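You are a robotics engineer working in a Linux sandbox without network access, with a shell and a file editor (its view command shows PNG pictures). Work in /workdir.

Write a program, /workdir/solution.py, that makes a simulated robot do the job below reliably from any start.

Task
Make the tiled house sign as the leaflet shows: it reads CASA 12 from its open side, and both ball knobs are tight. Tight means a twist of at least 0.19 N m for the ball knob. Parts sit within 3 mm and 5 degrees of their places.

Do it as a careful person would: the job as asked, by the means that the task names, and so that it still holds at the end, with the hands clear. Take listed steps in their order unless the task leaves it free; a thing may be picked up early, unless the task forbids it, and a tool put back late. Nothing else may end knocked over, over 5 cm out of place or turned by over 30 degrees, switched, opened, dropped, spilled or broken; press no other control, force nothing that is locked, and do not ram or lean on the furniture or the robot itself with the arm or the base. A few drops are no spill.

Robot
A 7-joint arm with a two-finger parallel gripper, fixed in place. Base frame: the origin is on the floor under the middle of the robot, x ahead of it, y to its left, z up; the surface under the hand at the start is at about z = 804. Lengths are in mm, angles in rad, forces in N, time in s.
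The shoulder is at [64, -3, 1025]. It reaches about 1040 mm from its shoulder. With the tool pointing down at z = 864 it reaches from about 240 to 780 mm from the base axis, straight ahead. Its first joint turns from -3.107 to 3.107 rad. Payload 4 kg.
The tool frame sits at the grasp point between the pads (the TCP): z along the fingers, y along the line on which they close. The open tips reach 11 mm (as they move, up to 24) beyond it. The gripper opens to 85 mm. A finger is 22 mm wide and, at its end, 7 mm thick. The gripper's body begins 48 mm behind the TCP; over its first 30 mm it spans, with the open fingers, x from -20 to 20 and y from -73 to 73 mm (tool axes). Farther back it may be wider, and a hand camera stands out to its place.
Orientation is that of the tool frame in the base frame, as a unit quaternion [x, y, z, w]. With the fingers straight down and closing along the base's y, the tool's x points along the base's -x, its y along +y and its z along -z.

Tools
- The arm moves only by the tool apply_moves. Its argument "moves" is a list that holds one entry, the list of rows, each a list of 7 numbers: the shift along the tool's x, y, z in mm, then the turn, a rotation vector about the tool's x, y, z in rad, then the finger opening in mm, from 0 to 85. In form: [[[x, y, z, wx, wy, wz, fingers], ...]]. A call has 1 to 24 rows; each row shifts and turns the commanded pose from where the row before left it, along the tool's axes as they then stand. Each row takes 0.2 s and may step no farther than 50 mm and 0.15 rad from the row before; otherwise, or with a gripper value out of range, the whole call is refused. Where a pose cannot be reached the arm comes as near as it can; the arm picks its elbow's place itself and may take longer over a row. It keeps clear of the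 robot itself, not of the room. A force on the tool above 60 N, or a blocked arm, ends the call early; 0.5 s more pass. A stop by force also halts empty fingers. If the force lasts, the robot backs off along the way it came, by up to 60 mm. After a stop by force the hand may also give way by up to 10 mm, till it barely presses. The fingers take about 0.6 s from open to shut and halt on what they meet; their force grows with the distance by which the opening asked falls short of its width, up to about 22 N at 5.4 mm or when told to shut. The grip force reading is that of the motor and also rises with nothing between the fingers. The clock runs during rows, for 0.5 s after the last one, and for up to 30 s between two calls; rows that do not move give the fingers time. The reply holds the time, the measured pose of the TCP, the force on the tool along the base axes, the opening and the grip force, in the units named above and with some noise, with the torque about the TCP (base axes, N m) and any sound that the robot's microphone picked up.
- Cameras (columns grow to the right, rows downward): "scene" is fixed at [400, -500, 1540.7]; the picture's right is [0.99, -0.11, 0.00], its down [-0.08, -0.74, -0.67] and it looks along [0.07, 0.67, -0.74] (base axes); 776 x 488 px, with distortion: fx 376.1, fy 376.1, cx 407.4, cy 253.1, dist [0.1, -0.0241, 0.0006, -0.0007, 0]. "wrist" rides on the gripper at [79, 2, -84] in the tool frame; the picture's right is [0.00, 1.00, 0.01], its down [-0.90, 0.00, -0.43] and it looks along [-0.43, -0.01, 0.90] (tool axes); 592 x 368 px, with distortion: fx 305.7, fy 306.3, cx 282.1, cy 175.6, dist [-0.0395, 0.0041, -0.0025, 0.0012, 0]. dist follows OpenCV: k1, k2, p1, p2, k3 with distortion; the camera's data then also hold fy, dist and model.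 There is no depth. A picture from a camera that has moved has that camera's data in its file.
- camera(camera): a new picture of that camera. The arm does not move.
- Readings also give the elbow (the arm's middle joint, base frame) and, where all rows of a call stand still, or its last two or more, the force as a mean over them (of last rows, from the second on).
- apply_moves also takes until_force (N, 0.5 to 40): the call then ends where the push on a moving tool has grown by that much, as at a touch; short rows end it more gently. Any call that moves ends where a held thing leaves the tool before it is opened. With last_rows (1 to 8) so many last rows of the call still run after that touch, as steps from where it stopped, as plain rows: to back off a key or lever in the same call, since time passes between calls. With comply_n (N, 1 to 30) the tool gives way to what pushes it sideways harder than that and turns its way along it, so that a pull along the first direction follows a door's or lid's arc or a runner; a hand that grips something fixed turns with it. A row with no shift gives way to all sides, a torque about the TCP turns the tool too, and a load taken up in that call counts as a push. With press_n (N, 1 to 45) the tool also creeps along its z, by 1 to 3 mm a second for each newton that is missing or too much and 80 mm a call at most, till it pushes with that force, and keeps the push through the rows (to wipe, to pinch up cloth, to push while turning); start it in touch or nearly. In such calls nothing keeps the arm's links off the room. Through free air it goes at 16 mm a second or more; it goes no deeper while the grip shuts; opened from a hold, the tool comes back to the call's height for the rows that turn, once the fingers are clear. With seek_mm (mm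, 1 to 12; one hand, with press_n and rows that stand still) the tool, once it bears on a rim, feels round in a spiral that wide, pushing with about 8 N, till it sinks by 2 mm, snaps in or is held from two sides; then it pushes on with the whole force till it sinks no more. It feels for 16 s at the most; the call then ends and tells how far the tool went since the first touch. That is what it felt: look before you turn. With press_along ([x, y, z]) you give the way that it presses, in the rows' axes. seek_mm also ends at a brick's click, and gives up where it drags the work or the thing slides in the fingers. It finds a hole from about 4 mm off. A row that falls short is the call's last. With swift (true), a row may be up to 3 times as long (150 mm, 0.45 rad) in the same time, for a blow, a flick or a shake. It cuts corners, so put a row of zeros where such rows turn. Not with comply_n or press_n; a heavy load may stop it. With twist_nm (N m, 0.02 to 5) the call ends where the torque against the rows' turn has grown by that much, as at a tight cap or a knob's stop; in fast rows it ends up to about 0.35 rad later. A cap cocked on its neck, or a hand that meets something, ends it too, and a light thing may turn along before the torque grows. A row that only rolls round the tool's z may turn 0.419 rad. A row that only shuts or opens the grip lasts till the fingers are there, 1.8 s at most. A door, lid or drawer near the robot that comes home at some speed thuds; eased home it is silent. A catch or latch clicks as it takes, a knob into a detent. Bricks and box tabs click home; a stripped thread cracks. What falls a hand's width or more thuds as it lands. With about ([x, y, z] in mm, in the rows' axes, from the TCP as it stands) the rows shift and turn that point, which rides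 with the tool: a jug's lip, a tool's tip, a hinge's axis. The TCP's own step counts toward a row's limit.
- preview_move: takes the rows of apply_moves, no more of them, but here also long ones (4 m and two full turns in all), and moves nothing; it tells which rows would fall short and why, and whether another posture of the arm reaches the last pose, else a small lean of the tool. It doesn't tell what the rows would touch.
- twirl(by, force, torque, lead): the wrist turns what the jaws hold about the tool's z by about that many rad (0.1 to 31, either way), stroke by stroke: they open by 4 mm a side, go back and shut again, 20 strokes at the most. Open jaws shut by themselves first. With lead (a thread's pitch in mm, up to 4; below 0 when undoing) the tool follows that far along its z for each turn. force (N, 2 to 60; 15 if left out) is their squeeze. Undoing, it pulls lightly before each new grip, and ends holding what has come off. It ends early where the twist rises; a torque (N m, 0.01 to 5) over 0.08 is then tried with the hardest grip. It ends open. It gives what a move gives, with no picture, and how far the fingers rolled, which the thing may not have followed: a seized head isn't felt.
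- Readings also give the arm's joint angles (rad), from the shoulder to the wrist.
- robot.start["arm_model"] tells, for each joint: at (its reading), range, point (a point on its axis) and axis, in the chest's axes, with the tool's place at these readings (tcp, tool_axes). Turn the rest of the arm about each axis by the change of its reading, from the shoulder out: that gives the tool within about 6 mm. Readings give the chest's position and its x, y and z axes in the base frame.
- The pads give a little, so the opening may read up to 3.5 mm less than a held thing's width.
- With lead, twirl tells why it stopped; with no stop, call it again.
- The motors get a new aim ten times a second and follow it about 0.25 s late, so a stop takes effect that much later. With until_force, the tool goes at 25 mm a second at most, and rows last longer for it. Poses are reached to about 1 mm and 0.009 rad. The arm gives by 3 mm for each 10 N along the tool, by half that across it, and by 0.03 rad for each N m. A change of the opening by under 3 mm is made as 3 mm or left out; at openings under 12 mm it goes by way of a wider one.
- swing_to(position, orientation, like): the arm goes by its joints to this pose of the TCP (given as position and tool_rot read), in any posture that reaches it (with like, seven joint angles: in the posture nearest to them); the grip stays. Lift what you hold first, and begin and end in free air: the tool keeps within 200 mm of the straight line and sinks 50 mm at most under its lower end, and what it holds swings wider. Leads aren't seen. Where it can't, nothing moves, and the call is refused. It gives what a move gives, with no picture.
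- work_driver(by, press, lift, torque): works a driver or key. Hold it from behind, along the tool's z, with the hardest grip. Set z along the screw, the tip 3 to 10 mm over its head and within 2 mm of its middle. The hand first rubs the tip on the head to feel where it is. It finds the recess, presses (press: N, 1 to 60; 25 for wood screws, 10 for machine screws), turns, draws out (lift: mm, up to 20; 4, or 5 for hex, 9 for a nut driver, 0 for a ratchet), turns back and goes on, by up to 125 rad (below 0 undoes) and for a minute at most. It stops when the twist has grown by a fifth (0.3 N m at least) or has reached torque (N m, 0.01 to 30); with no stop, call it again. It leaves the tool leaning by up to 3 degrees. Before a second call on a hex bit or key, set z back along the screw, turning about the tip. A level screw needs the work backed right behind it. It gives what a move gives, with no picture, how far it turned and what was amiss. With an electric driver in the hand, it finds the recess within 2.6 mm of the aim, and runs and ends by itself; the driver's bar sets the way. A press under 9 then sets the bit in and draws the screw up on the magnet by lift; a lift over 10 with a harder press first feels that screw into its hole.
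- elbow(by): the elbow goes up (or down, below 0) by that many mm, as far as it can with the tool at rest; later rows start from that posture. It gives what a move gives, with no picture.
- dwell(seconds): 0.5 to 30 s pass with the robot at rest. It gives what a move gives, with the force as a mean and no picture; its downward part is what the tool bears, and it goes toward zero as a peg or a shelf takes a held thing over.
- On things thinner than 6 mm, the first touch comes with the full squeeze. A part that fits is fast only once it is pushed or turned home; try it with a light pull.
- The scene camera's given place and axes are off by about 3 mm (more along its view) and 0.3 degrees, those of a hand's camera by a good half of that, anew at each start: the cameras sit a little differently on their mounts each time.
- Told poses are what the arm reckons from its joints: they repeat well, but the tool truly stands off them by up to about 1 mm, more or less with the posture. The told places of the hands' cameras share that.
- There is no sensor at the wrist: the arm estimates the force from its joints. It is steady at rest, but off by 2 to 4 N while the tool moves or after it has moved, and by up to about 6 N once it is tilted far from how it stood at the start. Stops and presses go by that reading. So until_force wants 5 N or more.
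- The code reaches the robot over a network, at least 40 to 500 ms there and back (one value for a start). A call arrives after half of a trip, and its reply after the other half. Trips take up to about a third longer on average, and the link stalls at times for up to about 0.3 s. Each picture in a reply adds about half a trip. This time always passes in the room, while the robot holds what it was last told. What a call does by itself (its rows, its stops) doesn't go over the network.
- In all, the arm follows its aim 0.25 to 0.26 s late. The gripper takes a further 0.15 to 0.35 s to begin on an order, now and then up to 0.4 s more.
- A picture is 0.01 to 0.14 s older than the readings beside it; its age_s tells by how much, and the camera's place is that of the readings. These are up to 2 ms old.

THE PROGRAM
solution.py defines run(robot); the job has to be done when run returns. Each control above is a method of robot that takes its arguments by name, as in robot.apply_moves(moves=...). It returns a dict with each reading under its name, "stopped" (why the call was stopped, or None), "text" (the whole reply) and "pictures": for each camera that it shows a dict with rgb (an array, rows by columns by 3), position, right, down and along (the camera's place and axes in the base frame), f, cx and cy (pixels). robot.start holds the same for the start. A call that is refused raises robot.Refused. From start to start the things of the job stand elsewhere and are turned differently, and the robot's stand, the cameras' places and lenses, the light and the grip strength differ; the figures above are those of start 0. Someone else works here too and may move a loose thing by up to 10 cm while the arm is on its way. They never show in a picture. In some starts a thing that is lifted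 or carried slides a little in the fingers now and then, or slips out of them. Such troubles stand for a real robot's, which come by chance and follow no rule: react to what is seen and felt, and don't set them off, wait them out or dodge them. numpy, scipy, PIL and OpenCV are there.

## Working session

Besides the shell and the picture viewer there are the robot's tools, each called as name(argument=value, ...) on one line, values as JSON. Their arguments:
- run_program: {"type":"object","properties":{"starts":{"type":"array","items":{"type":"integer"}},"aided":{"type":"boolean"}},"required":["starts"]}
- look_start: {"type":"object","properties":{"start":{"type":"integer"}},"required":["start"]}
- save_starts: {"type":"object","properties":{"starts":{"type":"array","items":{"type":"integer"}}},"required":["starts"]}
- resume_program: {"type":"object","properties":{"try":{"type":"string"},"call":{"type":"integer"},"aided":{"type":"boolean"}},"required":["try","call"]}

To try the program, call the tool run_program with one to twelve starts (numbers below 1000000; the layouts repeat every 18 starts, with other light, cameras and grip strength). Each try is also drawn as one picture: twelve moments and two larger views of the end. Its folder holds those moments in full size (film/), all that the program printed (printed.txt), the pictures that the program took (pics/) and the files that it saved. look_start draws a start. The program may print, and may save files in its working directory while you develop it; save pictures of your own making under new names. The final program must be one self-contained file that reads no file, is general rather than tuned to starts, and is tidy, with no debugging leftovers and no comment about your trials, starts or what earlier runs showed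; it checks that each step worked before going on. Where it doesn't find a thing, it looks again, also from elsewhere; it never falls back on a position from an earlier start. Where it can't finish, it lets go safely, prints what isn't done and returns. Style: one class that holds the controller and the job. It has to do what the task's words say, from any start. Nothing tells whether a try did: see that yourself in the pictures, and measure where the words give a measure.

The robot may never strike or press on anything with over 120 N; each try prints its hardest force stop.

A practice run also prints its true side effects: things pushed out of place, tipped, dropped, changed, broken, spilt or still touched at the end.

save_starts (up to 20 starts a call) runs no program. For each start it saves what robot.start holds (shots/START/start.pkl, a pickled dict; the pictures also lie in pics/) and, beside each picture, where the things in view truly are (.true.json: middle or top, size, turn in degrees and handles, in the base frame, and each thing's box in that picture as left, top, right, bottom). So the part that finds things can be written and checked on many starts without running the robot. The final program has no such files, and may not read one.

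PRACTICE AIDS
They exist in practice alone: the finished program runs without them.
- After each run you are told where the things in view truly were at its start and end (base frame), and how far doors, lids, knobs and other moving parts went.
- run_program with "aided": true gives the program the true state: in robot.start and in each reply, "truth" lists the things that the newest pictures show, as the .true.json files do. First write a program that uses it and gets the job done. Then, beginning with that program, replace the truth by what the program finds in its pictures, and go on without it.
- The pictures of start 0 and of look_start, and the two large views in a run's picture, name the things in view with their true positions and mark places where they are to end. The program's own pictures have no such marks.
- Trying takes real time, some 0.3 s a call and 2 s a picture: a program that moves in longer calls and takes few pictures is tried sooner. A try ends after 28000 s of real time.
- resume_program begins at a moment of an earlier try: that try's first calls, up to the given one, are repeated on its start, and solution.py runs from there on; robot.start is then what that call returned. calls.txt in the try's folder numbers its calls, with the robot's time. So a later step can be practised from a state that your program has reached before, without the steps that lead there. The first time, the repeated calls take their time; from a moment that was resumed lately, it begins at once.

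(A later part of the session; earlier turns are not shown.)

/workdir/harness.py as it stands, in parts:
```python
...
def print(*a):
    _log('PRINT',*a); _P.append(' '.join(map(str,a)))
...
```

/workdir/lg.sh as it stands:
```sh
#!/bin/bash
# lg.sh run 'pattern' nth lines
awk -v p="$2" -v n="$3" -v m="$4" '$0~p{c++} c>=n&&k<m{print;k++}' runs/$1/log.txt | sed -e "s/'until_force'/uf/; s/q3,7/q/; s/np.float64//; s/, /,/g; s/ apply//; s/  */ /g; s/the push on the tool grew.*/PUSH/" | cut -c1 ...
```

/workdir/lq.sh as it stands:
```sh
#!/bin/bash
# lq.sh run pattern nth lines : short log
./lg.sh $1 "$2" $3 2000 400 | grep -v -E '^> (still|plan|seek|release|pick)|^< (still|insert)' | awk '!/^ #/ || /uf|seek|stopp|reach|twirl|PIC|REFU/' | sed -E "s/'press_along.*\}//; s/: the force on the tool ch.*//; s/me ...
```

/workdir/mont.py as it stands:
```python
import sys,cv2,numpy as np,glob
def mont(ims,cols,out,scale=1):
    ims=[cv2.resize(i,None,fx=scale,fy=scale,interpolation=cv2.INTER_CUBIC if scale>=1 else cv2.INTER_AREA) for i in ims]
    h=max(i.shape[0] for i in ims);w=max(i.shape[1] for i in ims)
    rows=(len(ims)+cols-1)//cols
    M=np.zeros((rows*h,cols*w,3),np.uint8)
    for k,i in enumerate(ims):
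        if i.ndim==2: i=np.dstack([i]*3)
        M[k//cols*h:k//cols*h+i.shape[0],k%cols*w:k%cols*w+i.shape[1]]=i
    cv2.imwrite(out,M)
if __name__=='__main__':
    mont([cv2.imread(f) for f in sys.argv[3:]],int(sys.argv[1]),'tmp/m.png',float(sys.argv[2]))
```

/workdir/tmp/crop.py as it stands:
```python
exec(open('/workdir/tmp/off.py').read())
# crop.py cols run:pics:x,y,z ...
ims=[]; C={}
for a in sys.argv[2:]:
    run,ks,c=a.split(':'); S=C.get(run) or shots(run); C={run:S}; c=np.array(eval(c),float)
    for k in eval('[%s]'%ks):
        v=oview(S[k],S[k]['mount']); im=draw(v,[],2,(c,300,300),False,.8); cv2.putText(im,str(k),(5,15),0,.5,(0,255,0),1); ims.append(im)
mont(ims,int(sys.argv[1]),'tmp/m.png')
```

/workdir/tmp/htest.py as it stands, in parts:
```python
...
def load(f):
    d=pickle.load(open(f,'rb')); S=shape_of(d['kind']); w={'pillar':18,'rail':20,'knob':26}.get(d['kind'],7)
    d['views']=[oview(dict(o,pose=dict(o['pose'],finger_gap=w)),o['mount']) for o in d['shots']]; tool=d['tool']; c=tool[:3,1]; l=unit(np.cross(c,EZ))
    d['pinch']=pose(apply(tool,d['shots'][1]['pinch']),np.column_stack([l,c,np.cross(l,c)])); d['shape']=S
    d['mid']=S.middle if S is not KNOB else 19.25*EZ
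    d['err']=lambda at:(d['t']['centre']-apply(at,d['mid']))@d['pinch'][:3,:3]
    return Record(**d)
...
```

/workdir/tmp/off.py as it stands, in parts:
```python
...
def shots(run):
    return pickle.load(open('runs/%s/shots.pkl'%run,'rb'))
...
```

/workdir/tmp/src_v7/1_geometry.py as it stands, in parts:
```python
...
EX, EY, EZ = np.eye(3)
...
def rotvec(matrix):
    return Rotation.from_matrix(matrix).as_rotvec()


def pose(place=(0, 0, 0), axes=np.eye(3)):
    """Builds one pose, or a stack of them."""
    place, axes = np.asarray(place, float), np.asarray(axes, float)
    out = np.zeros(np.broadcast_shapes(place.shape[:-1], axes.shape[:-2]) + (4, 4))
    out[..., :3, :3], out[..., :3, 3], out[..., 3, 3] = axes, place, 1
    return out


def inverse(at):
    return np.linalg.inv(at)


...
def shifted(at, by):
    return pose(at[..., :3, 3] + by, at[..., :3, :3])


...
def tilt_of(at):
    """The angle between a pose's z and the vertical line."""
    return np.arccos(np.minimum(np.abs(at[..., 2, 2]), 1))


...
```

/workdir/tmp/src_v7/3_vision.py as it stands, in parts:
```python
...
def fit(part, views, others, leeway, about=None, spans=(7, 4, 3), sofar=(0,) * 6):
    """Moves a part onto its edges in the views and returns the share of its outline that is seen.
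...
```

View /workdir/tmp/m.png

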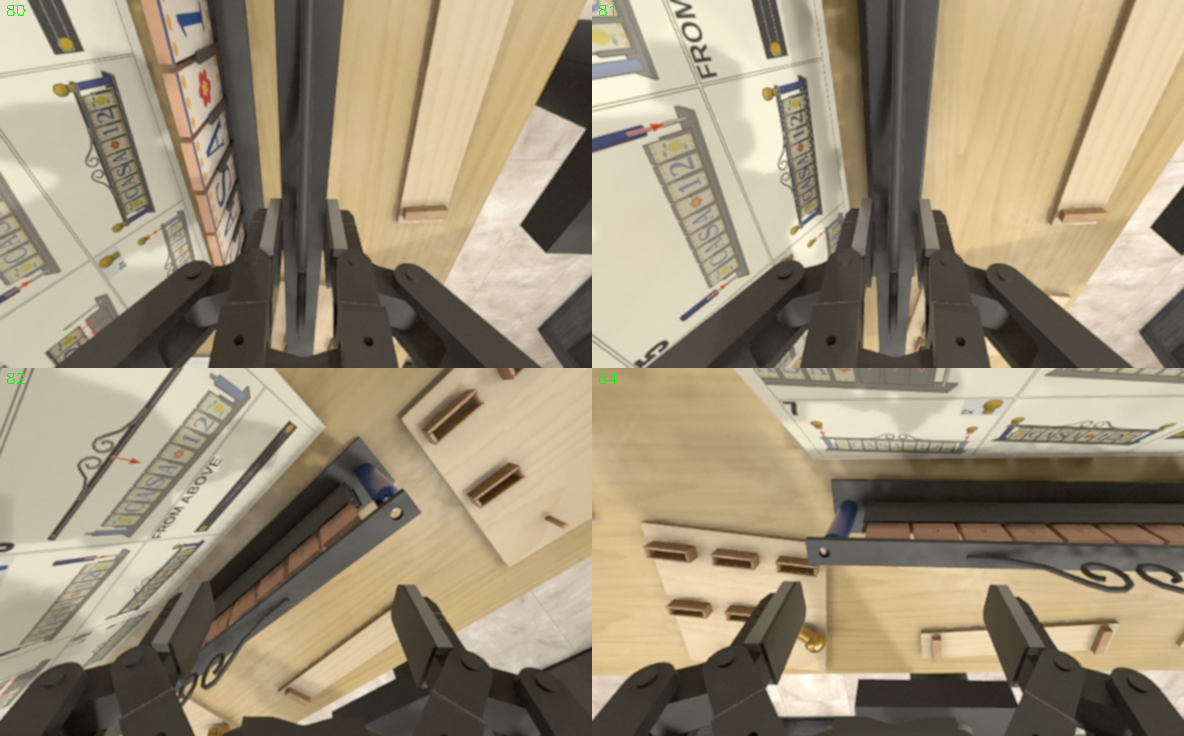

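```bash
cd /workdir && grep -h "hand rail" runs/02[4-8]_*/log.txt | cut -c1-100 | sort -k3 | head -50; echo; grep -H " hand " runs/02[4568]_*/log.txt | grep -v rail | python3 -c "
import sys,re
for l in sys.stdin:
    v=[float(x) for x in re.findall(r'-?\d+\.\d*',l.split('hand')[1])]
    if v[0]<0.45 or abs(v[3])>3 or abs(v[5])>25: print(l.strip()[5:130])
"; grep -h " hand " runs/02[4568]_*/log.txt | wc -l
```

```text
    hand rail 0.19 [ -0.02   0.38 -28.37] [13.   7.  16.4] foot [ -0.04   0.41 -28.37]
    hand rail 0.21 [  0.02   0.68 -26.27] [3.4 7.5 0.9] foot [  0.     0.69 -26.27]
    hand rail 0.50 [-0.    0.06  0.  ] [ 9.8 -0.   2.4] foot [-0.    0.09  0.  ]
    hand rail 0.52 [-0.05 -0.01 -1.62] [18.   4.3  3.7] foot [-0.06  0.03 -1.61]
    hand rail 0.58 [ 0.   -0.08  0.  ] [ 5.4 -0.   2.9] foot [ 0.   -0.07  0.  ]
    hand rail 0.58 [-0.   -0.06  0.  ] [11.   0.   2.9] foot [-0.   -0.03  0.  ]
    hand rail 0.60 [-0.   -0.16  0.  ] [12.4 -0.   5.3] foot [-0.   -0.13  0.  ]
    hand rail 0.63 [-0.    0.26 -0.  ] [13.2  0.   3.9] foot [-0.   0.3 -0. ]
    hand rail 0.64 [ 0.    0.33 -0.  ] [13.4 -0.   1.7] foot [ 0.    0.36 -0.  ]
    hand rail 0.64 [0.13 0.2  0.81] [-15.6  -3.8  -3.4] foot [0.14 0.16 0.81]
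    hand rail 0.66 [-0.    0.03 -0.  ] [ 8.9 -0.   2.4] foot [-0.    0.05 -0.  ]
    hand rail 0.67 [-0.    0.07 -0.  ] [9.2 0.  7.1] foot [-0.    0.09 -0.  ]
    hand rail 0.67 [-0.   -0.16 -0.  ] [1.4 0.  1.8] foot [-0.   -0.16 -0.  ]
    hand rail 0.68 [-0.   -0.16 -0.  ] [-12.8  -0.    1.6] foot [ 0.   -0.19 -0.  ]
    hand rail 0.68 [0.   0.07 0.  ] [10.4  0.   2.5] foot [0.  0.1 0. ]
    hand rail 0.68 [0.   0.24 0.  ] [18.6  0.   4.1] foot [0.   0.29 0.  ]
    hand rail 0.68 [0.12 0.24 0.62] [-15.  -19.4  -1.8] foot [0.17 0.2  0.62]
    hand rail 0.69 [0.   0.12 0.  ] [ 1.1 -0.  -3.1] foot [0.   0.13 0.  ]
    hand rail 0.70 [ 0.    0.53 -0.  ] [ 2.3  0.  -3.2] foot [ 0.    0.54 -0.  ]
    hand rail 0.71 [0.05 0.11 0.14] [ 5.3 -0.5  3.5] foot [0.05 0.12 0.14]
    hand rail 0.74 [ 0.    0.28 -0.  ] [-15.1  -0.    1.8] foot [ 0.    0.24 -0.  ]
    hand rail 0.75 [ 0.    0.07 -0.  ] [-14.5  -0.   -1.1] foot [ 0.    0.04 -0.  ]
    hand rail 0.75 [ 0.   -0.01  0.  ] [-18.    0.    0.9] foot [ 0.   -0.05  0.  ]
    hand rail 0.76 [-0.    0.16 -0.  ] [8.3 0.  0.7] foot [-0.    0.18 -0.  ]
    hand rail 0.76 [-0.    0.32 -0.  ] [14.8  0.   3.2] foot [-0.    0.36 -0.  ]
    hand rail 0.81 [-0.    0.23 -0.  ] [ 6.5 -0.  -0.2] foot [-0.    0.25 -0.  ]

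024_start0/log.txt:    hand C 0.81 [ -0.58   0.08 -12.24] [  7.8 -10.3  -0. ] foot [  0.11   0.6  -12.23]
024_start13/log.txt:    hand knob 0.41 [ 0.04 -0.02 -1.41] [3.  4.3 0.1] foot [-0.06  0.05 -1.39]
024_start16/log.txt:    hand A 0.79 [  0.24  -0.03 -12.37] [ -9.7 -15.3  -0.2] foot [  1.26  -0.67 -12.35]
024_start16/log.txt:    hand A 0.70 [  0.44   0.46 -17.79] [  6.4 -20.5  -0.7] foot [  1.81   0.89 -17.78]
024_start6/log.txt:    hand lemon 0.75 [0.05 0.06 2.6 ] [-2.2 25.7 -0.2] foot [-1.67 -0.09  2.62]
512Traceback (most recent call last):
  File "<string>", line 5, in <module>
    if v[0]<0.45 or abs(v[3])>3 or abs(v[5])>25: print(l.strip()[5:130])
       ~^^^
IndexError: list index out of range
```

```bash
cd /workdir && cat tmp/hset.py tmp/htest.py; cat tmp/story.py; cat tmp/off.py
```

```text
# collect in-hand samples (pairs of views + truth) -> tmp/hand/*.pkl
exec(open('/workdir/dev.py').read())
os.makedirs('tmp/hand',exist_ok=True)
for r in sorted(glob.glob('runs/'+sys.argv[1])):
    if not os.path.exists(r+'/shots.pkl'): continue
    S=pickle.load(open(r+'/shots.pkl','rb')); first=None
    for k,o in enumerate(S):
        if not o['held']: first=None; continue
        tool=pose(o['pose']['position'],Rotation.from_quat(o['pose']['tool_rot']).as_matrix())
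        kind,at=[(a,b) for a,b,h in o['parts'] if h][0]
        if first is None: first=inverse(tool)@at
        if 'hand' not in o or not S[k-1]['held']: continue
        t=[t for t in o['truth'] or [] if KIND.get(t['name'],'frame')!='frame' and shape_of(KIND[t['name']]) is shape_of(kind) and norm(t['centre']-apply(at,shape_of(kind).middle))<30]
        if t: pickle.dump(dict(shots=S[k-1:k+1],kind=kind,prior=tool@first,tool=tool,t=t[0]),open('tmp/hand/%s_%03d.pkl'%(r[5:],k),'wb'))
exec(open('/workdir/dev.py').read())
def load(f):
    d=pickle.load(open(f,'rb')); S=shape_of(d['kind']); w={'pillar':18,'rail':20,'knob':26}.get(d['kind'],7)
    d['views']=[oview(dict(o,pose=dict(o['pose'],finger_gap=w)),o['mount']) for o in d['shots']]; tool=d['tool']; c=tool[:3,1]; l=unit(np.cross(c,EZ))
    d['pinch']=pose(apply(tool,d['shots'][1]['pinch']),np.column_stack([l,c,np.cross(l,c)])); d['shape']=S
    d['mid']=S.middle if S is not KNOB else 19.25*EZ
    d['err']=lambda at:(d['t']['centre']-apply(at,d['mid']))@d['pinch'][:3,:3]
    return Record(**d)
if __name__=='__main__':
  E=[]
  for f in sorted(glob.glob('tmp/hand/*.pkl')):
    d=load(f); p=Record(shape=d.shape,at=d.prior,kind=d.kind); m=fit_in_hand(p,d.views,d.pinch,np.random.default_rng(0))
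    e=d.err(p.at); tl=np.degrees(tilt_of(p.at)); E.append([*e,tl-d.t['tilt']])
    if abs(e[2])>2.2 or abs(tl-d.t['tilt'])>1.7 or abs(d.err(d.prior)[2])>2.5 and 'all' in sys.argv: print(f[9:-4],d.kind,'%.2f'%m,'true-prior',d.err(d.prior).round(1),'true-fit',e.round(1),'tilt',d.t['tilt'],'%.1f'%tl)
  print(len(E),np.mean(E,0),np.std(E,0))
import pickle,sys,re,numpy as np
# story.py run pattern nth maxlines : truth changes + findings
run=sys.argv[1]; S=pickle.load(open('runs/%s/shots.pkl'%run,'rb')); on=0; c=0; out=[]; seen={}; line=''
for l in open('runs/%s/log.txt'%run):
    l=l.replace('np.float64','').replace(', ',',').replace('.0,',',').replace('.0]',']')
    if l.startswith('> work_on'):
        if line: out.append(line)
        line=''; on=bool(re.search(sys.argv[2],l))
    if ' PIC ' in l:
        k=int(l.split()[2])
        for t in S[k]['truth'] or []:
            if not re.search('tile|pillar|knob|rail|frame',t['name']): continue
            v=np.array(t['centre']); L=seen.setdefault(t['name'],[])
            if all(np.abs(v-w).max()>3 for w in L[-(4 if re.search('a tile|lemon|pillar|knob',t['name']) else 1):]):
                L.append(v)
                if on and v[2]<935: line+=' {%s %s t%s}'%(t['name'].replace('letter ','').replace(' tile','').replace('number ',''),','.join('%d'%x for x in v),t.get('tilt'))
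        if on and not line.endswith('.'): line+=' p%d.'%k
    elif on:
        if l.startswith('< find'): line+=' find'+l.split()[3][0]+(' '+','.join('%d'%float(x) for x in l.split('[')[1].split(']')[0].split())+' t'+l.split('tilt ')[1].split('.')[0] if 'True' in l and 'tilt' in l else '') if len(l.split())>3 else ''
        elif l.startswith('< seek') and '[(' in l: line+=' S'+l.split('[(')[1].split('),(')[0].strip().replace("'",'')[:40]
        elif l.startswith('< plan'): line+=' plan'+l.split(None,3)[3].strip().replace("'tilt',",'t')
        elif l.startswith(('DROP','> insert','> set_down','> tip_up')): line+=' '+l.strip('> ').split()[0]
        elif l.startswith('PRINT'): line+=' !'+l.split(':')[-1].strip()[-22:]
        elif 'stopped' in l and 'until_force' not in l and 'twirl' not in l: line+=' STOP'+l.split()[0]
out.append(line); print('\n'.join(o[:int(sys.argv[4]) if len(sys.argv)>4 else 260] for o in [o for o in out if o][:int(sys.argv[3])]))
exec(open('/workdir/dev.py').read())
def offline(run,call):
    d=pickle.loads(pickle.load(open('runs/%s/ck.pkl'%run,'rb'))[call]); b=SignBuilder.__new__(SignBuilder); b.rng=np.random.default_rng(0); b.held=None; b.views=[]
    P=d.pop('parts'); vars(b).update(d); b.parts=[]
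    for p in P:
        h=p.pop('held'); b.parts.append(Record(shape=SHAPES[p['kind']],**{'named':True,'tight':False,**p}))
        if h: b.held=b.parts[-1]
        if p['kind']=='frame': b.frame=b.parts[-1]
    b.scenery=[Record(shape=LEAFLET,at=b.site@pose((0,70,0),rot(-EX*np.pi/6)))]; b.joints=np.array([0,.6,0,1.2,0,1.3,0]); b.tool=pose([500,0,1000],pointing(0))
    if not hasattr(b,'tile_back'):
        C,SV=pickle.load(open('tmp/pick/%s.pkl'%run,'rb')); b.tile_back=tile_back([Record(at=a) for k,a,h in C[0]['parts'] if k in DESIGNS],[oview(o,b.mount) for o in SV[5:15]])
    return b
def shots(run):
    return pickle.load(open('runs/%s/shots.pkl'%run,'rb'))
def vw(S,ks): return [oview(S[k],S[k]['mount']) for k in ks]
```

```bash
cd /workdir && cat dev.py && cat > tmp/r1.py <<'E'
exec(open('/workdir/dev.py').read())
os.makedirs('tmp/rail',exist_ok=True)
for r in sorted(glob.glob('runs/02[4-8]_*')):
    if not os.path.exists(r+'/shots.pkl'): continue
    S=pickle.load(open(r+'/shots.pkl','rb')); first=None
    for k,o in enumerate(S):
        if not o['held']: first=None; continue
        tool=pose(o['pose']['position'],Rotation.from_quat(o['pose']['tool_rot']).as_matrix())
        kind,at=[(a,b) for a,b,h in o['parts'] if h][0]
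        if first is None: first=inverse(tool)@at
        if 'hand' not in o or not S[k-1]['held'] or kind!='rail': continue
        t=[t for t in o['truth'] or [] if t['name']=='top rail']
        pickle.dump(dict(shots=S[k-1:k+1],kind=kind,prior=tool@first,tool=tool,t=t[0] if t else None),open('tmp/rail/%s_%03d.pkl'%(r[5:],k),'wb'))
E
python3 tmp/r1.py; cat > tmp/r2.py <<'E'
exec(open('/workdir/tmp/htest.py').read().split("if __name__")[0])
for f in sorted(glob.glob('tmp/rail/*.pkl')):
    d=load(f); out=[]
    views=[Record(**{**vars(v),'at':d.views[-1].at}) for v in d.views]
    for dz in (0,10):
        p=Record(shape=d.shape,at=shifted(d.prior,dz*EZ),kind=d.kind)
        s=fit(p,views,[],[.02,.3,8,.01,.02,.004],d.pinch,(6,4,3)); D=inverse(d.pinch)@p.at@inverse(d.prior)@d.pinch
        out+=['%.2f z %.1f piv %.0f |'%(s,D[2,3],rotvec(D[:3,:3])[1]*1000)]
    print(f[9:-4],*out,d.t and (d.err(d.prior).round(1),d.t['tilt'],round(np.degrees(tilt_of(d.prior)),1)))
E
python3 tmp/r2.py
```

```text
import glob,pickle,sys,time,os
os.chdir('/workdir')
sys.path.insert(0,'/workdir')
for f in sorted(glob.glob('src/[0-8]_*.py')): exec(compile(open(f).read(),f,'exec'),globals())
from mont import mont
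np.set_printoptions(suppress=True,precision=2,linewidth=170)
KIND={'sign frame':'frame','top rail':'rail','pillar':'pillar','ball knob':'knob','letter s tile':'S','letter a tile':'A','letter c tile':'C','number one tile':'1','number two tile':'2','lemon tile':'lemon','flower tile':'flower'}
STARTS=[0,1,2,3,4,5,6,9,12,13,14,17]
def shape_of(k): return dict(frame=FRAME,rail=RAIL,pillar=PILLAR,knob=KNOB).get(k,TILE)
def oview(o,mount=np.eye(4)):
    r=o.get('pose',o); return make_view(o['pictures']['wrist'],pose(r['position'],Rotation.from_quat(r['tool_rot']).as_matrix()),r['finger_gap'],mount)
def true_part(t):
    k=KIND[t['name']]; S=shape_of(k); c=np.array(t['centre'],float); R=rot(EZ*np.radians(t['yaw']+(180 if k=='knob' and t.get('tilt',0)>30 else 0)))
    if k=='knob':
        R=rot(EZ*np.radians(t['yaw']))@rot(EX*np.radians(t.get('tilt',0))); return Record(kind=k,shape=S,at=pose(c-R@[0,0,19],R),t=t)
    return Record(kind=k,shape=S,at=pose([c[0],c[1],t['foot_top_z'][0]],R),t=t)
def true_parts(T):
    out=[]
    for t in T:
        if t['name'] in KIND and not any(o.t['name']==t['name'] and norm(np.subtract(o.t['centre'],t['centre']))<5 for o in out): out.append(true_part(t))
    return out
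def draw(view,parts,s=2,crop=None,mask=True,gamma=1):
    im=cv2.resize(np.uint8(255*(view.rgb[...,::-1]/255)**gamma),None,fx=s,fy=s,interpolation=cv2.INTER_CUBIC)
    if mask: cv2.drawContours(im,[c*s+s//2 for c in cv2.findContours(np.uint8(view.free),cv2.RETR_LIST,cv2.CHAIN_APPROX_SIMPLE)[0]],-1,(255,128,0),1)
    for p in parts:
        f=find_edges(p,view,[q for q in parts if q is not p],3)
        for uv,sd in zip(project(view,f.points),f.side): cv2.circle(im,tuple(np.int32(((uv+.5)*s-.5)*16)),14,(0,255,0) if sd else (0,255,255),-1,cv2.LINE_AA,4)
    if crop is not None:
        c,w,h=crop; u,v=project(view,c)*s; im=cv2.getRectSubPix(im,(w,h),(float(u),float(v)))
    return im
def dataset(s,cal=True):
    d=pickle.load(open('runs/011_start%d/shots.pkl'%s,'rb')); M,P=pickle.load(open('tmp/fit%d.pkl'%s,'rb'))
    return d,{k:oview(d[k],M if cal else np.eye(4)) for k in d if k!='things'},[Record(kind=k,at=a,shape=shape_of(k)) for k,a in P]
024_start13_126 0.59 z 1.3 piv 21 | 0.48 z 5.7 piv 27 | (array([ 0.2, -0.3,  1.2]), 0, np.float64(0.3))
024_start16_081 0.74 z -0.4 piv 1 | 0.74 z -0.2 piv 1 | (array([0.3, 0. , 1.3]), 1, np.float64(0.1))
024_start17_078 0.62 z 0.3 piv 29 | 0.62 z 1.1 piv 18 | (array([0.4, 0.4, 0.6]), 1, np.float64(0.3))
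025_start10_088 0.79 z -0.2 piv -1 | 0.60 z 1.2 piv -17 | (array([-0.3, -0.1,  0.9]), 1, np.float64(0.5))
025_start11_075 0.57 z -0.1 piv -2 | 0.65 z 5.0 piv 42 | (array([0.6, 0. , 1.7]), 0, np.float64(0.0))
025_start4_075 0.80 z 0.5 piv 3 | 0.55 z 4.2 piv 49 | (array([ 0.2, -0.8,  0.8]), 1, np.float64(0.2))
025_start6_079 0.49 z 0.4 piv -4 | 0.57 z 7.8 piv 17 | (array([-1.1, -0.5,  1.9]), 0, np.float64(0.2))
025_start7_075 0.62 z 1.6 piv 5 | 0.60 z 4.7 piv 46 | (array([0.4, 0.3, 0.9]), 0, np.float64(0.3))
025_start8_078 0.69 z -0.8 piv 9 | 0.61 z 3.9 piv 37 | (array([-1.3,  0.1,  1.8]), 0, np.float64(0.0))
026_start12_079 0.58 z 0.8 piv 16 | 0.49 z 4.1 piv 47 | (array([-0.2, -0.2,  1.6]), 1, np.float64(0.2))
026_start14_082 0.74 z 1.4 piv 6 | 0.42 z 4.0 piv -28 | (array([ 0.2, -0.3,  0.6]), 1, np.float64(0.2))
026_start15_075 0.62 z 2.1 piv 27 | 0.64 z 2.4 piv 27 | (array([-0.4, -0. ,  1. ]), 1, np.float64(0.2))
026_start18_078 0.75 z 0.2 piv -5 | 0.75 z -0.4 piv -0 | (array([0.6, 0.6, 0.2]), 0, np.float64(0.1))
026_start24_098 0.74 z 0.1 piv 5 | 0.68 z 0.7 piv 15 | (array([-1.6,  0.1,  1. ]), 2, np.float64(0.2))
026_start27_081 0.56 z 0.5 piv 5 | 0.61 z 0.2 piv -23 | (array([-2.6,  0.8,  0.3]), 1, np.float64(0.1))
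027_start19_177 0.60 z -2.4 piv -11 | 0.48 z 5.6 piv 57 | (array([ 1. , -0. ,  0.9]), 0, np.float64(0.1))
027_start22_267 0.70 z 0.1 piv 0 | 0.75 z 0.1 piv -1 | (array([ 0.2, -0.1,  0.6]), 1, np.float64(0.4))
027_start28_262 0.80 z -0.6 piv -11 | 0.40 z 7.6 piv -14 | (array([ 0.5,  1.1, -0.5]), 1, np.float64(0.3))
027_start33_226 0.73 z -0.1 piv 11 | 0.71 z 0.1 piv 14 | None
028_start100123_081 0.47 z -2.6 piv -10 | 0.53 z 3.6 piv 52 | None
028_start2024_078 0.66 z 0.1 piv 10 | 0.64 z 5.4 piv 57 | None
028_start2024_088 0.75 z -1.1 piv 6 | 0.78 z -0.8 piv 10 | None
028_start31337_078 0.69 z -0.3 piv 1 | 0.68 z 1.5 piv 4 | None
028_start54321_085 0.65 z -1.0 piv -4 | 0.67 z -0.9 piv -3 | None
028_start777_078 0.67 z -0.0 piv 23 | 0.68 z 0.3 piv 23 | None
028_start999001_091 0.50 z -0.1 piv -4 | 0.55 z 8.1 piv 12 | None
```

```bash
cd /workdir && for r in 31337 54321; do echo == $r; grep -B12 -m1 "did not get hold" runs/028_start$r/log.txt | cut -c1-200| sed -E 's/ Mz [^ ]*//; s/q3,7 [^ ]* [^ ]*//'; done; echo; grep -B22 -m1 "slipped out" runs/028_start31337/log.txt | cut -c1-200| sed -E 's/ Mz [^ ]*//; s/q3,7 [^ ]* [^ ]*//'; for r in 2024 100123; do grep -B5 "pick Runtime.*not under" runs/028_start$r/log.txt | cut -c1-120; done
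```

```text
== 31337
  #554 1012.6 swing   [605.1, -340.7, 988.0] F [0.7, -0.7, 0.3] gap 84.8 
  #555 1014.5 apply 4  [582.1, -336.7, 976.3] F [0.2, -0.1, -1.1] gap 42.4 
  #556 1015.8 apply 4  [582.4, -335.5, 875.7] F [0.6, -0.7, 0.5] gap 42.4 
  #557 1016.6 swing   [582.4, -335.5, 876.0] F [0.5, -0.8, 0.0] gap 42.4 
  #559 PIC 99
> still_there knob  call 559
    fit knob 0.68 [-0.18 -0.31 -0.02] [ 0.   0.  33.7]
< still_there 0.0s True
  #560 1020.1 apply 8 {'until_force': 6.0} [582.3, -336.0, 846.4] F [-0.2, -0.3, -1.3] gap 42.4  stopped in row 8: the force on the tool changed by as much as was asked; the 
  #561 1021.6 apply 5 {'until_force': 6.0} [581.9, -336.1, 846.3] F [0.1, 0.3, 0.7] gap 42.4  stopped in row 5: the force on the tool changed by as much as was asked; the com
  #562 1022.3 apply 1  [582.1, -335.5, 847.2] F [0.6, -0.5, -1.2] gap 42.4 
  #563 1023.2 apply 2  [582.7, -335.3, 876.8] F [0.3, -0.1, -1.0] gap 42.4 
! pick RuntimeError('the fingers did not get hold of it') 
== 54321
< plan_grasp 1.0s (np.float64(3.0), 16, 'tilt', 21)
  #562 1083.9 apply 9  [489.2, -178.2, 955.9] F [-0.9, -1.2, -0.7] gap 42.1 
  #563 1085.3 apply 4  [490.0, -178.3, 863.9] F [-1.6, -0.7, 0.4] gap 42.1 
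  #564 1086.2 swing   [489.7, -178.5, 864.4] F [-1.9, -0.6, -0.1] gap 42.1 
  #566 PIC 103
> still_there knob  call 566
    fit knob 0.76 [ 0.16  0.07 -0.09] [ 0.   0.  -2.2]
< still_there 0.0s True
  #567 1089.7 apply 8 {'until_force': 6.0} [490.0, -178.5, 833.7] F [-0.1, -0.4, 2.8] gap 42.1  stopped in row 8: the force on the tool changed by as much as was asked; the co
  #568 1091.1 apply 4 {'until_force': 6.0} [490.3, -178.4, 833.7] F [-0.6, -1.1, 2.5] gap 42.1  stopped in row 4: the force on the tool changed by as much as was asked; the c
  #569 1091.9 apply 1  [489.8, -178.4, 834.7] F [-0.5, -1.9, 2.7] gap 42.1 
  #570 1092.9 apply 2  [489.5, -178.4, 864.5] F [-2.2, -0.1, -1.5] gap 42.1 
! pick RuntimeError('the fingers did not get hold of it') 

> work_on knob (196.0, 0, 87.5) call 563
> find knob call 563
  #564 1025.0 apply 3  [582.0, -335.9, 976.4] F [0.3, -1.0, -1.9] gap 85.1 
  #565 1026.8 apply 6  [610.5, -311.4, 987.8] F [-0.9, -0.5, -0.7] gap 85.1 
  #567 PIC 100
  #568 1031.3 apply 13  [581.8, -353.5, 987.6] F [0.1, 0.1, -1.1] gap 85.1 
  #570 PIC 101
> still_there knob  call 570
    fit knob 0.75 [-0.37  0.07 -0.14] [ 1.   2.3 16.2]
< still_there 0.0s True
< find 0.4s True [ 611.5  -339.61  815.51] tilt 74.1 in frame [389.11  52.76   6.47]
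> stand_up knob call 570
> pick knob   call 570
> plan_grasp knob   call 570
< plan_grasp 1.0s (np.float64(3.0), 16, 'tilt', 22)
  #571 1036.0 apply 9  [580.9, -334.9, 975.9] F [0.1, -0.6, -0.4] gap 42.4 
  #572 1037.3 apply 4  [580.9, -336.0, 875.1] F [0.1, 0.5, -0.2] gap 42.4 
  #573 1038.1 swing   [580.8, -335.8, 875.6] F [0.4, 0.5, -0.3] gap 42.4 
  #575 PIC 102
  #576 1041.4 apply 8 {'until_force': 6.0} [580.8, -336.3, 843.2] F [-0.5, 0.6, 3.4] gap 42.9 
  #577 1042.7 apply 2  [581.4, -337.4, 844.5] F [0.5, -0.9, 5.9] gap 25.9  mean force: [0.11, -0.26, 5.53]
  #578 1044.0 apply 5 {'until_force': 18.0} [581.1, -336.2, 859.6] F [0.1, 0.1, -0.9] gap 0.0  stopped in row 5: the held thing left the tool; the commanded pose is now the m
! pick RuntimeError('the part slipped out of the fingers') 
  #440 792.7 swing   [592.5, -47.8, 938.9] F [-0.4, -0.8, 1.7] Mz 0.0 gap 36.3 q3,7 0.024 -1.628
  #442 PIC 82
> still_there rail  call 442
    fit rail 0.34 [ 0.26  0.1  -0.05] [-0.   0.1  5.6]
< still_there 0.0s False
! pick RuntimeError('it is not under the hand') 
--
  #496 880.1 swing   [578.1, 256.0, 878.3] F [-0.1, 0.4, -0.2] Mz -0.13 gap 42.2 q3,7 -0.284 1.367
  #498 PIC 94
> still_there knob  call 498
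    fit knob 0.13 [ 2.42 -0.18  0.  ] [  0.   -0.  139.6]
< still_there 0.0s False
! pick RuntimeError('it is not under the hand') 
  #326 597.7 swing   [448.2, -301.7, 914.3] F [-1.0, 1.4, 0.3] Mz 0.17 gap 33.6 q3,7 0.183 -2.292
  #328 PIC 61
> still_there pillar  call 328
    fit pillar 0.41 [ 0.22  0.08 -0.06] [-0.1 -0.  -0. ]
< still_there 0.0s False
! pick RuntimeError('it is not under the hand') 
```

```bash
cd /workdir && ./lq.sh 028_start2024 'insert rail' 1 42 150; python3 tmp/crop.py 4 028_start31337:97,98,100,101:594,-336,821 028_start54321:101,102,103,104:478,-173,811 028_start2024:92,93,94,95:580,267,825
```

```text
> insert rail call 411
p77 p78  fit rail 0.67 [-0. -0.16 -0. ] [1.4 0. 1.8]
 hand rail 0.67 [-0. -0.16 -0. ] [1.4 0. 1.8] foot [-0. -0.16 -0. ]
 fit frame 0.73 [ 0.64 0.05 -0.02] [-0. -0. -0.1]
 #422 761.9 5 {uf: 6.0} [591.8,-48.6,931.5] F [0.7,-0.4,-0.9] gap 20.0 q -0.033 -1.557
 #423 765.0 14 {uf: 6.0} [592.0,-49.1,919.6] F [0.9,0.2,-1.1] gap 20.0 q -0.03 -1.553 stopped in row 11
 #424 767.0 6 {uf: 6.0} [592.1,-49.2,911.7] F [0.9,-0.3,-0.2] gap 20.0 q -0.033 -1.543
 #425 768.1 1 {uf: 6.0} [592.3,-49.2,911.4] F [0.4,-0.4,1.2] gap 20.0 q -0.033 -1.543
> work_on rail (0,0,82.5) call 427
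> find rail call 427
p79 p80 p81  fit rail 0.70 [-0.39 0.32 2.52] [-12.8 -12. -4.4]
< find 0.9s True [592.15 -48.28 889.88] tilt 1.0 in frame [-0.68 -0.21 85.01]
< plan_grasp 0.0s ((1.2),16,'tilt',1)
p82  fit rail 0.34 [ 0.26 0.1 -0.05] [-0. 0.1 5.6]
! pick RuntimeError('it is not under the hand') 
! work_on RuntimeError('it is not under the hand') 
PRINT rail: it is not under the hand
> work_on rail (0,0,82.5) call 442
> find rail call 442
p83 p84 p85  fit rail 0.57 [0.22 0.87 0.19] [-4.2 24. -1.2]
< find 0.8s True [591.88 -47.49 890.07] tilt 1.2 in frame [-1.42 -0.59 85.2 ]
< plan_grasp 0.0s ((1.6),16,'tilt',6)
p86  #458 821.2 8 {uf: 6.0} [591.8,-45.7,902.1] F [1.5,-0.9,2.6] gap 35.9 q -0.625 1.07
 #460 824.7 5 {uf: 18.0} [592.8,-46.0,927.2] F [0.1,0.5,-4.5] gap 19.6 q -0.634 1.094
> insert rail call 460
p87 p88  fit rail 0.76 [-0. 0.16 -0. ] [8.3 0. 0.7]
 hand rail 0.76 [-0. 0.16 -0. ] [8.3 0. 0.7] foot [-0. 0.18 -0. ]
 fit frame 0.64 [0.05 0.83 0.03] [ 0. 0. -0.3]
 #473 841.2 5 {uf: 6.0} [592.4,-46.7,921.6] F [0.6,0.1,-1.1] gap 19.6 q -0.042 1.401
 #474 845.0 15 {uf: 6.0} [592.3,-47.4,901.2] F [-0.3,-0.8,-1.7] gap 19.6 q -0.042 1.395
 #475 846.0 1 {uf: 6.0} [592.2,-47.6,900.2] F [-0.2,-0.6,-1.1] gap 19.6 q -0.04 1.393
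> work_on rail (0,0,82.5) call 477
> find rail call 477
p89 p90 p91  fit rail 0.70 [-0. -0.15 0.19] [-2.4 -7.1 0.9]
< find 0.8s True [591.58 -49. 887.59] tilt 0.4 in frame [ 0.12 -0.67 82.72]
> work_on knob (-196.0,0,87.5) call 487
> find knob call 487
p92 p93  fit knob 0.80 [ 0.24 -0.04 -0.22] [-11.5 3. -7.7]
< find 0.4s True [585.08 285.51 824.59] tilt 87.7 in frame [-329.73 -56.71 19.72]
> stand_up knob call 493
< plan_grasp 1.0s ((3.0),16,'tilt',17)
p94  fit knob 0.13 [ 2.42 -0.18 0. ] [ 0. -0. 139.6]
```

View /workdir/tmp/m.png

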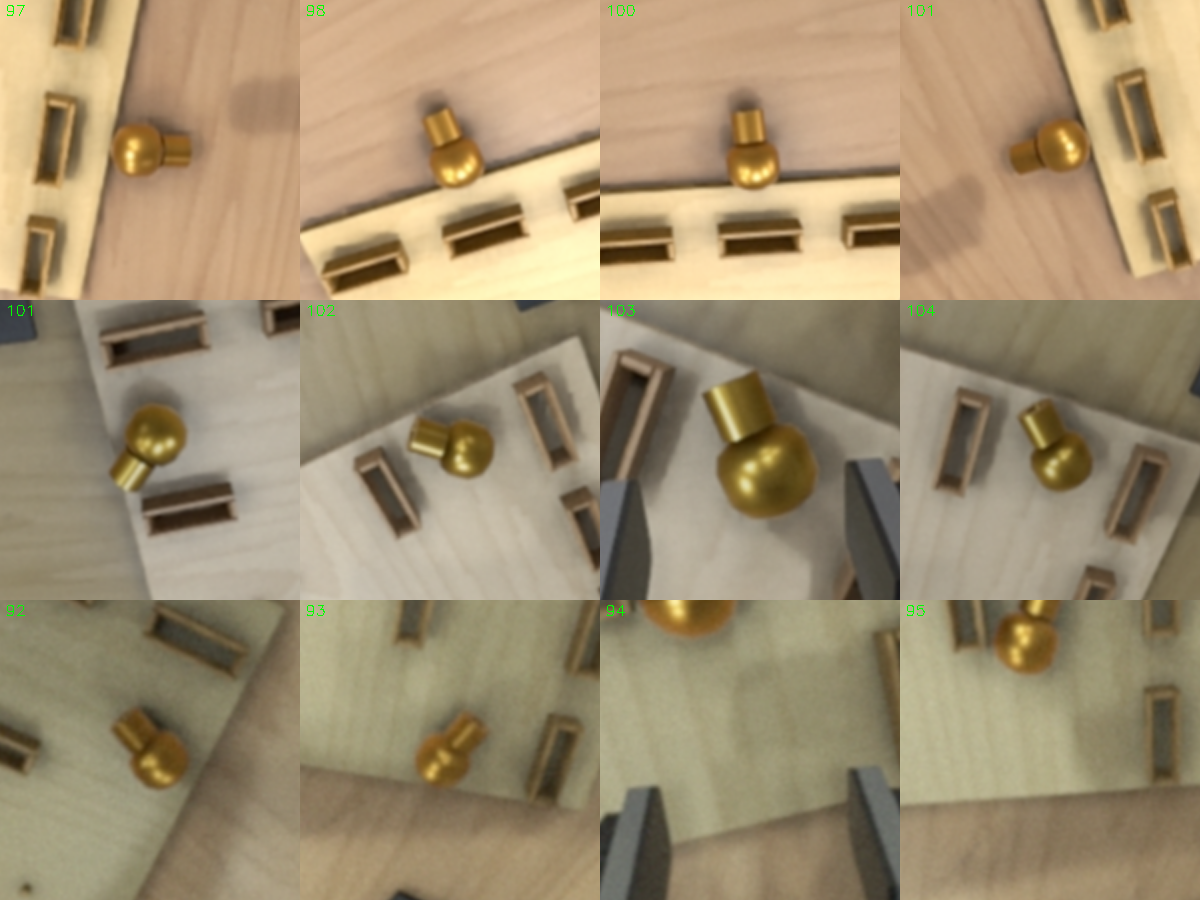

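```bash
cd /workdir
cat tmp/ed.py; cat > tmp/k1.py <<'E'
import glob,re,numpy as np
A={'stand_up':[], 'insert':[]}; miss=0;n=0
for f in sorted(glob.glob('runs/02[4568]_*/log.txt')):
    m=None
    for l in open(f):
        if l.startswith(('> stand_up','> insert')): m=l.split()[1]
        if l.startswith('    hand knob'): A[m].append([float(x) for x in re.findall(r'-?\d+\.\d*',l)][:7])
        if l.startswith('PRINT') and 'finished' not in l: print(f[5:-8],l.strip()[6:60])
np.set_printoptions(precision=1,suppress=True)
for k,v in A.items(): v=np.array(v); print(k,len(v),v.std(0),np.abs(v).max(0))
E
python3 tmp/k1.py | uniq -c | grep -v -E "024_start(9|6|17)|025_start6"
```

```text
V='src/3_vision.py'; S='src/2_shapes.py'; B='src/4_builder.py'; G='src/1_geometry.py'
def sub(f,a,b,n=1):
    s=open(f).read(); assert s.count(a)>=1,(f,a); open(f,'w').write(s.replace(a,b,n))
def redef(f,name,text):
    """replace def name (top level or method) by text"""
    import re
    L=open(f).read().split('\n'); i=[k for k,l in enumerate(L) if re.match(r'\s*def %s\('%name,l)]; assert len(i)==1,(name,i); i=i[0]
    ind=len(L[i])-len(L[i].lstrip()); j=i+1
    while j<len(L) and (not L[j].strip() or len(L[j])-len(L[j].lstrip())>ind): j+=1
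    e=j
    while not L[j-1].strip(): j-=1
    L[i:(j if text.strip() else e)]=text.strip('\n').split('\n') if text.strip() else []; open(f,'w').write('\n'.join(L))
      2 024_start0 S: it is no longer where it was
     18 024_start0 S: the fingers did not get hold of it
      1 024_start0 Not done: S, A, flower, 1, 2, lemon, pillar, pillar, r
      2 024_start13 A: it is no longer where it was
      1 024_start13 pillar: it is not under the hand
      1 024_start16 rail: it is not under the hand
      1 028_start100123 pillar: it is not under the hand
      1 028_start100123 rail: it is no longer where it was
      1 028_start100123 rail: it is nowhere to be seen
      1 028_start100123 Not done: rail, knob, knob
      1 028_start2024 rail: it is not under the hand
      1 028_start2024 knob: it is not under the hand
      1 028_start2024 knob: it is no longer where it was
      1 028_start31337 knob: the fingers did not get hold of it
      1 028_start31337 knob: the part slipped out of the fingers
      1 028_start31337 knob: it is no longer where it was
      1 028_start54321 knob: the fingers did not get hold of it
      1 stand_up 42 [0.1 0.5 0.2 1.1 5.9 9.2 0.3] [ 0.8  2.2  0.6  5.  17.6 35.   1.8]
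      1 insert 38 [0.1 0.2 0.2 1.8 4.5 5.3 0. ] [ 0.8  0.5  0.3  9.7 10.8 17.3  0. ]
```

```bash
cd /workdir && cat > tmp/k2.py <<'E'
import glob,re,numpy as np,sys
for f in sorted(glob.glob('runs/%s/log.txt'%sys.argv[1])):
    m=None; out=''
    for l in open(f):
        if l.startswith('> '): m=l.split()[1:3]==['insert',sys.argv[2]]
        if not m: continue
        if l.startswith('    hand'): v=[float(x) for x in re.findall(r'-?\d+\.\d*',l)]; out+=' | s%.2f dz%.1f:'%(v[0],v[3]); z0=None
        if l.startswith('  #') and 'swing' in l: z0=float(l.split(']')[0].split()[-1])
        if l.startswith('  #') and ('until_f' in l or 'seek' in l): out+=' %.1f%s'%(126+float(l.split('} [')[1].split(']')[0].split()[-1])-z0,'S' if 'seek' in l else '*' if 'stopped' in l else '')
    print(f[5:-8].replace('start',''),out)
E
python3 tmp/k2.py '02[4568]_*' knob; python3 tmp/k2.py '02[4568]_*' rail
```

```text
024_0 
024_13  | s0.58 dz0.3: 103.8 93.8* 93.8 | s0.59 dz0.4: 104.3 95.1* 95.1
024_16  | s0.58 dz0.5: 103.8 94.1 | s0.77 dz0.8: 104.6 95.0* 94.9
024_17  | s0.72 dz0.9: 103.8 95.1* 95.1* | s0.73 dz0.7: 103.3 95.2* 95.2*
024_6 
024_9 
025_10  | s0.60 dz0.5: 104.7 94.0* 94.0 | s0.77 dz0.6: 103.6 94.8* 94.8*
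025_11  | s0.76 dz1.2: 102.5 93.7* 93.7 | s0.55 dz1.0: 103.3 94.4* 94.4*
025_4  | s0.59 dz0.3: 104.2 94.4* 94.4 | s0.73 dz0.9: 103.5 94.8* 94.8*
025_6 
025_7  | s0.67 dz0.4: 103.5 94.3 | s0.61 dz0.1: 103.9 94.7
025_8  | s0.59 dz0.6: 104.6 95.2 | s0.60 dz0.6: 103.0 93.6* 93.6
026_12  | s0.29 dz-9.7: 104.5 91.8 | s0.67 dz0.1: 103.1 93.7* 93.7*
026_14  | s0.77 dz1.3: 104.2 94.6* 94.6* | s0.63 dz1.6: 102.8 94.4* 94.4*
026_15  | s0.64 dz1.2: 104.1 94.9* 94.9* | s0.71 dz0.6: 103.6 94.8* 94.8*
026_18  | s0.60 dz0.4: 103.7 94.2* 94.2 | s0.79 dz1.8: 102.9 95.2* 95.2*
026_24  | s0.72 dz1.1: 104.1 94.7* 94.7 | s0.56 dz0.3: 101.6 93.4
026_27  | s0.63 dz0.4: 102.3 94.9* 94.9* | s0.56 dz1.0: 103.2 95.7* 95.7*
028_100123 
028_2024  | s0.62 dz0.9: 104.0 94.6* 94.6* | s0.50 dz-2.6: 102.8 93.6* 93.6*
028_31337  | s0.59 dz0.2: 103.3 94.0* 94.0 | s0.62 dz1.0: 103.1 94.7* 94.7*
028_54321  | s0.56 dz1.1: 104.5 94.5* 94.5 | s0.75 dz-0.4: 103.8 94.4* 94.4*
028_777  | s0.57 dz0.3: 103.5 94.3 | s0.57 dz0.8: 103.4 95.9* 95.9*
028_999001  | s0.55 dz0.5: 103.6 94.0* 94.0 | s0.58 dz0.9: 103.1 94.5* 94.5*
024_0 
024_13  | s0.64 dz0.8: 106.0 87.0* 87.0 84.1S
024_16  | s0.74 dz-0.0: 102.6 83.3 83.1
024_17  | s0.52 dz-1.6: 105.5 87.1* 87.1* 81.8S
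024_6 
024_9 
025_10  | s0.21 dz-26.3: 105.0 83.1 83.2
025_11  | s0.58 dz0.0: 103.2 82.4 82.4
025_4  | s0.81 dz-0.0: 102.3 86.2* 84.6 81.9S
025_6  | s0.50 dz0.0: 106.0 85.6 85.6
025_7  | s0.68 dz0.0: 103.6 87.8* 87.8* 82.4S
025_8  | s0.67 dz-0.0: 103.9 87.8* 87.5* 82.6S
026_12  | s0.68 dz0.0: 103.4 99.5* 99.6* 85.0S 82.2S
026_14  | s0.71 dz0.1: 103.8 83.2 83.2
026_15  | s0.58 dz0.0: 103.7 82.8 83.1
026_18  | s0.75 dz-0.0: 103.1 82.6 82.7
026_24  | s0.75 dz0.0: 102.9 95.8* 87.1* 87.1* 81.9S
026_27  | s0.60 dz0.0: 104.1 88.4* 88.6* 83.4S
028_100123  | s0.19 dz-28.4: 103.9 83.2 83.9
028_2024  | s0.67 dz-0.0: 104.1 92.2* 84.3 84.0 | s0.76 dz-0.0: 104.8 84.4 83.4
028_31337  | s0.68 dz0.6: 104.3 86.0 83.1S
028_54321  | s0.64 dz-0.0: 102.4 83.4 82.8
028_777  | s0.70 dz-0.0: 103.3 82.4 82.4
028_999001  | s0.66 dz-0.0: 104.3 87.5* 86.5* 82.3S
```

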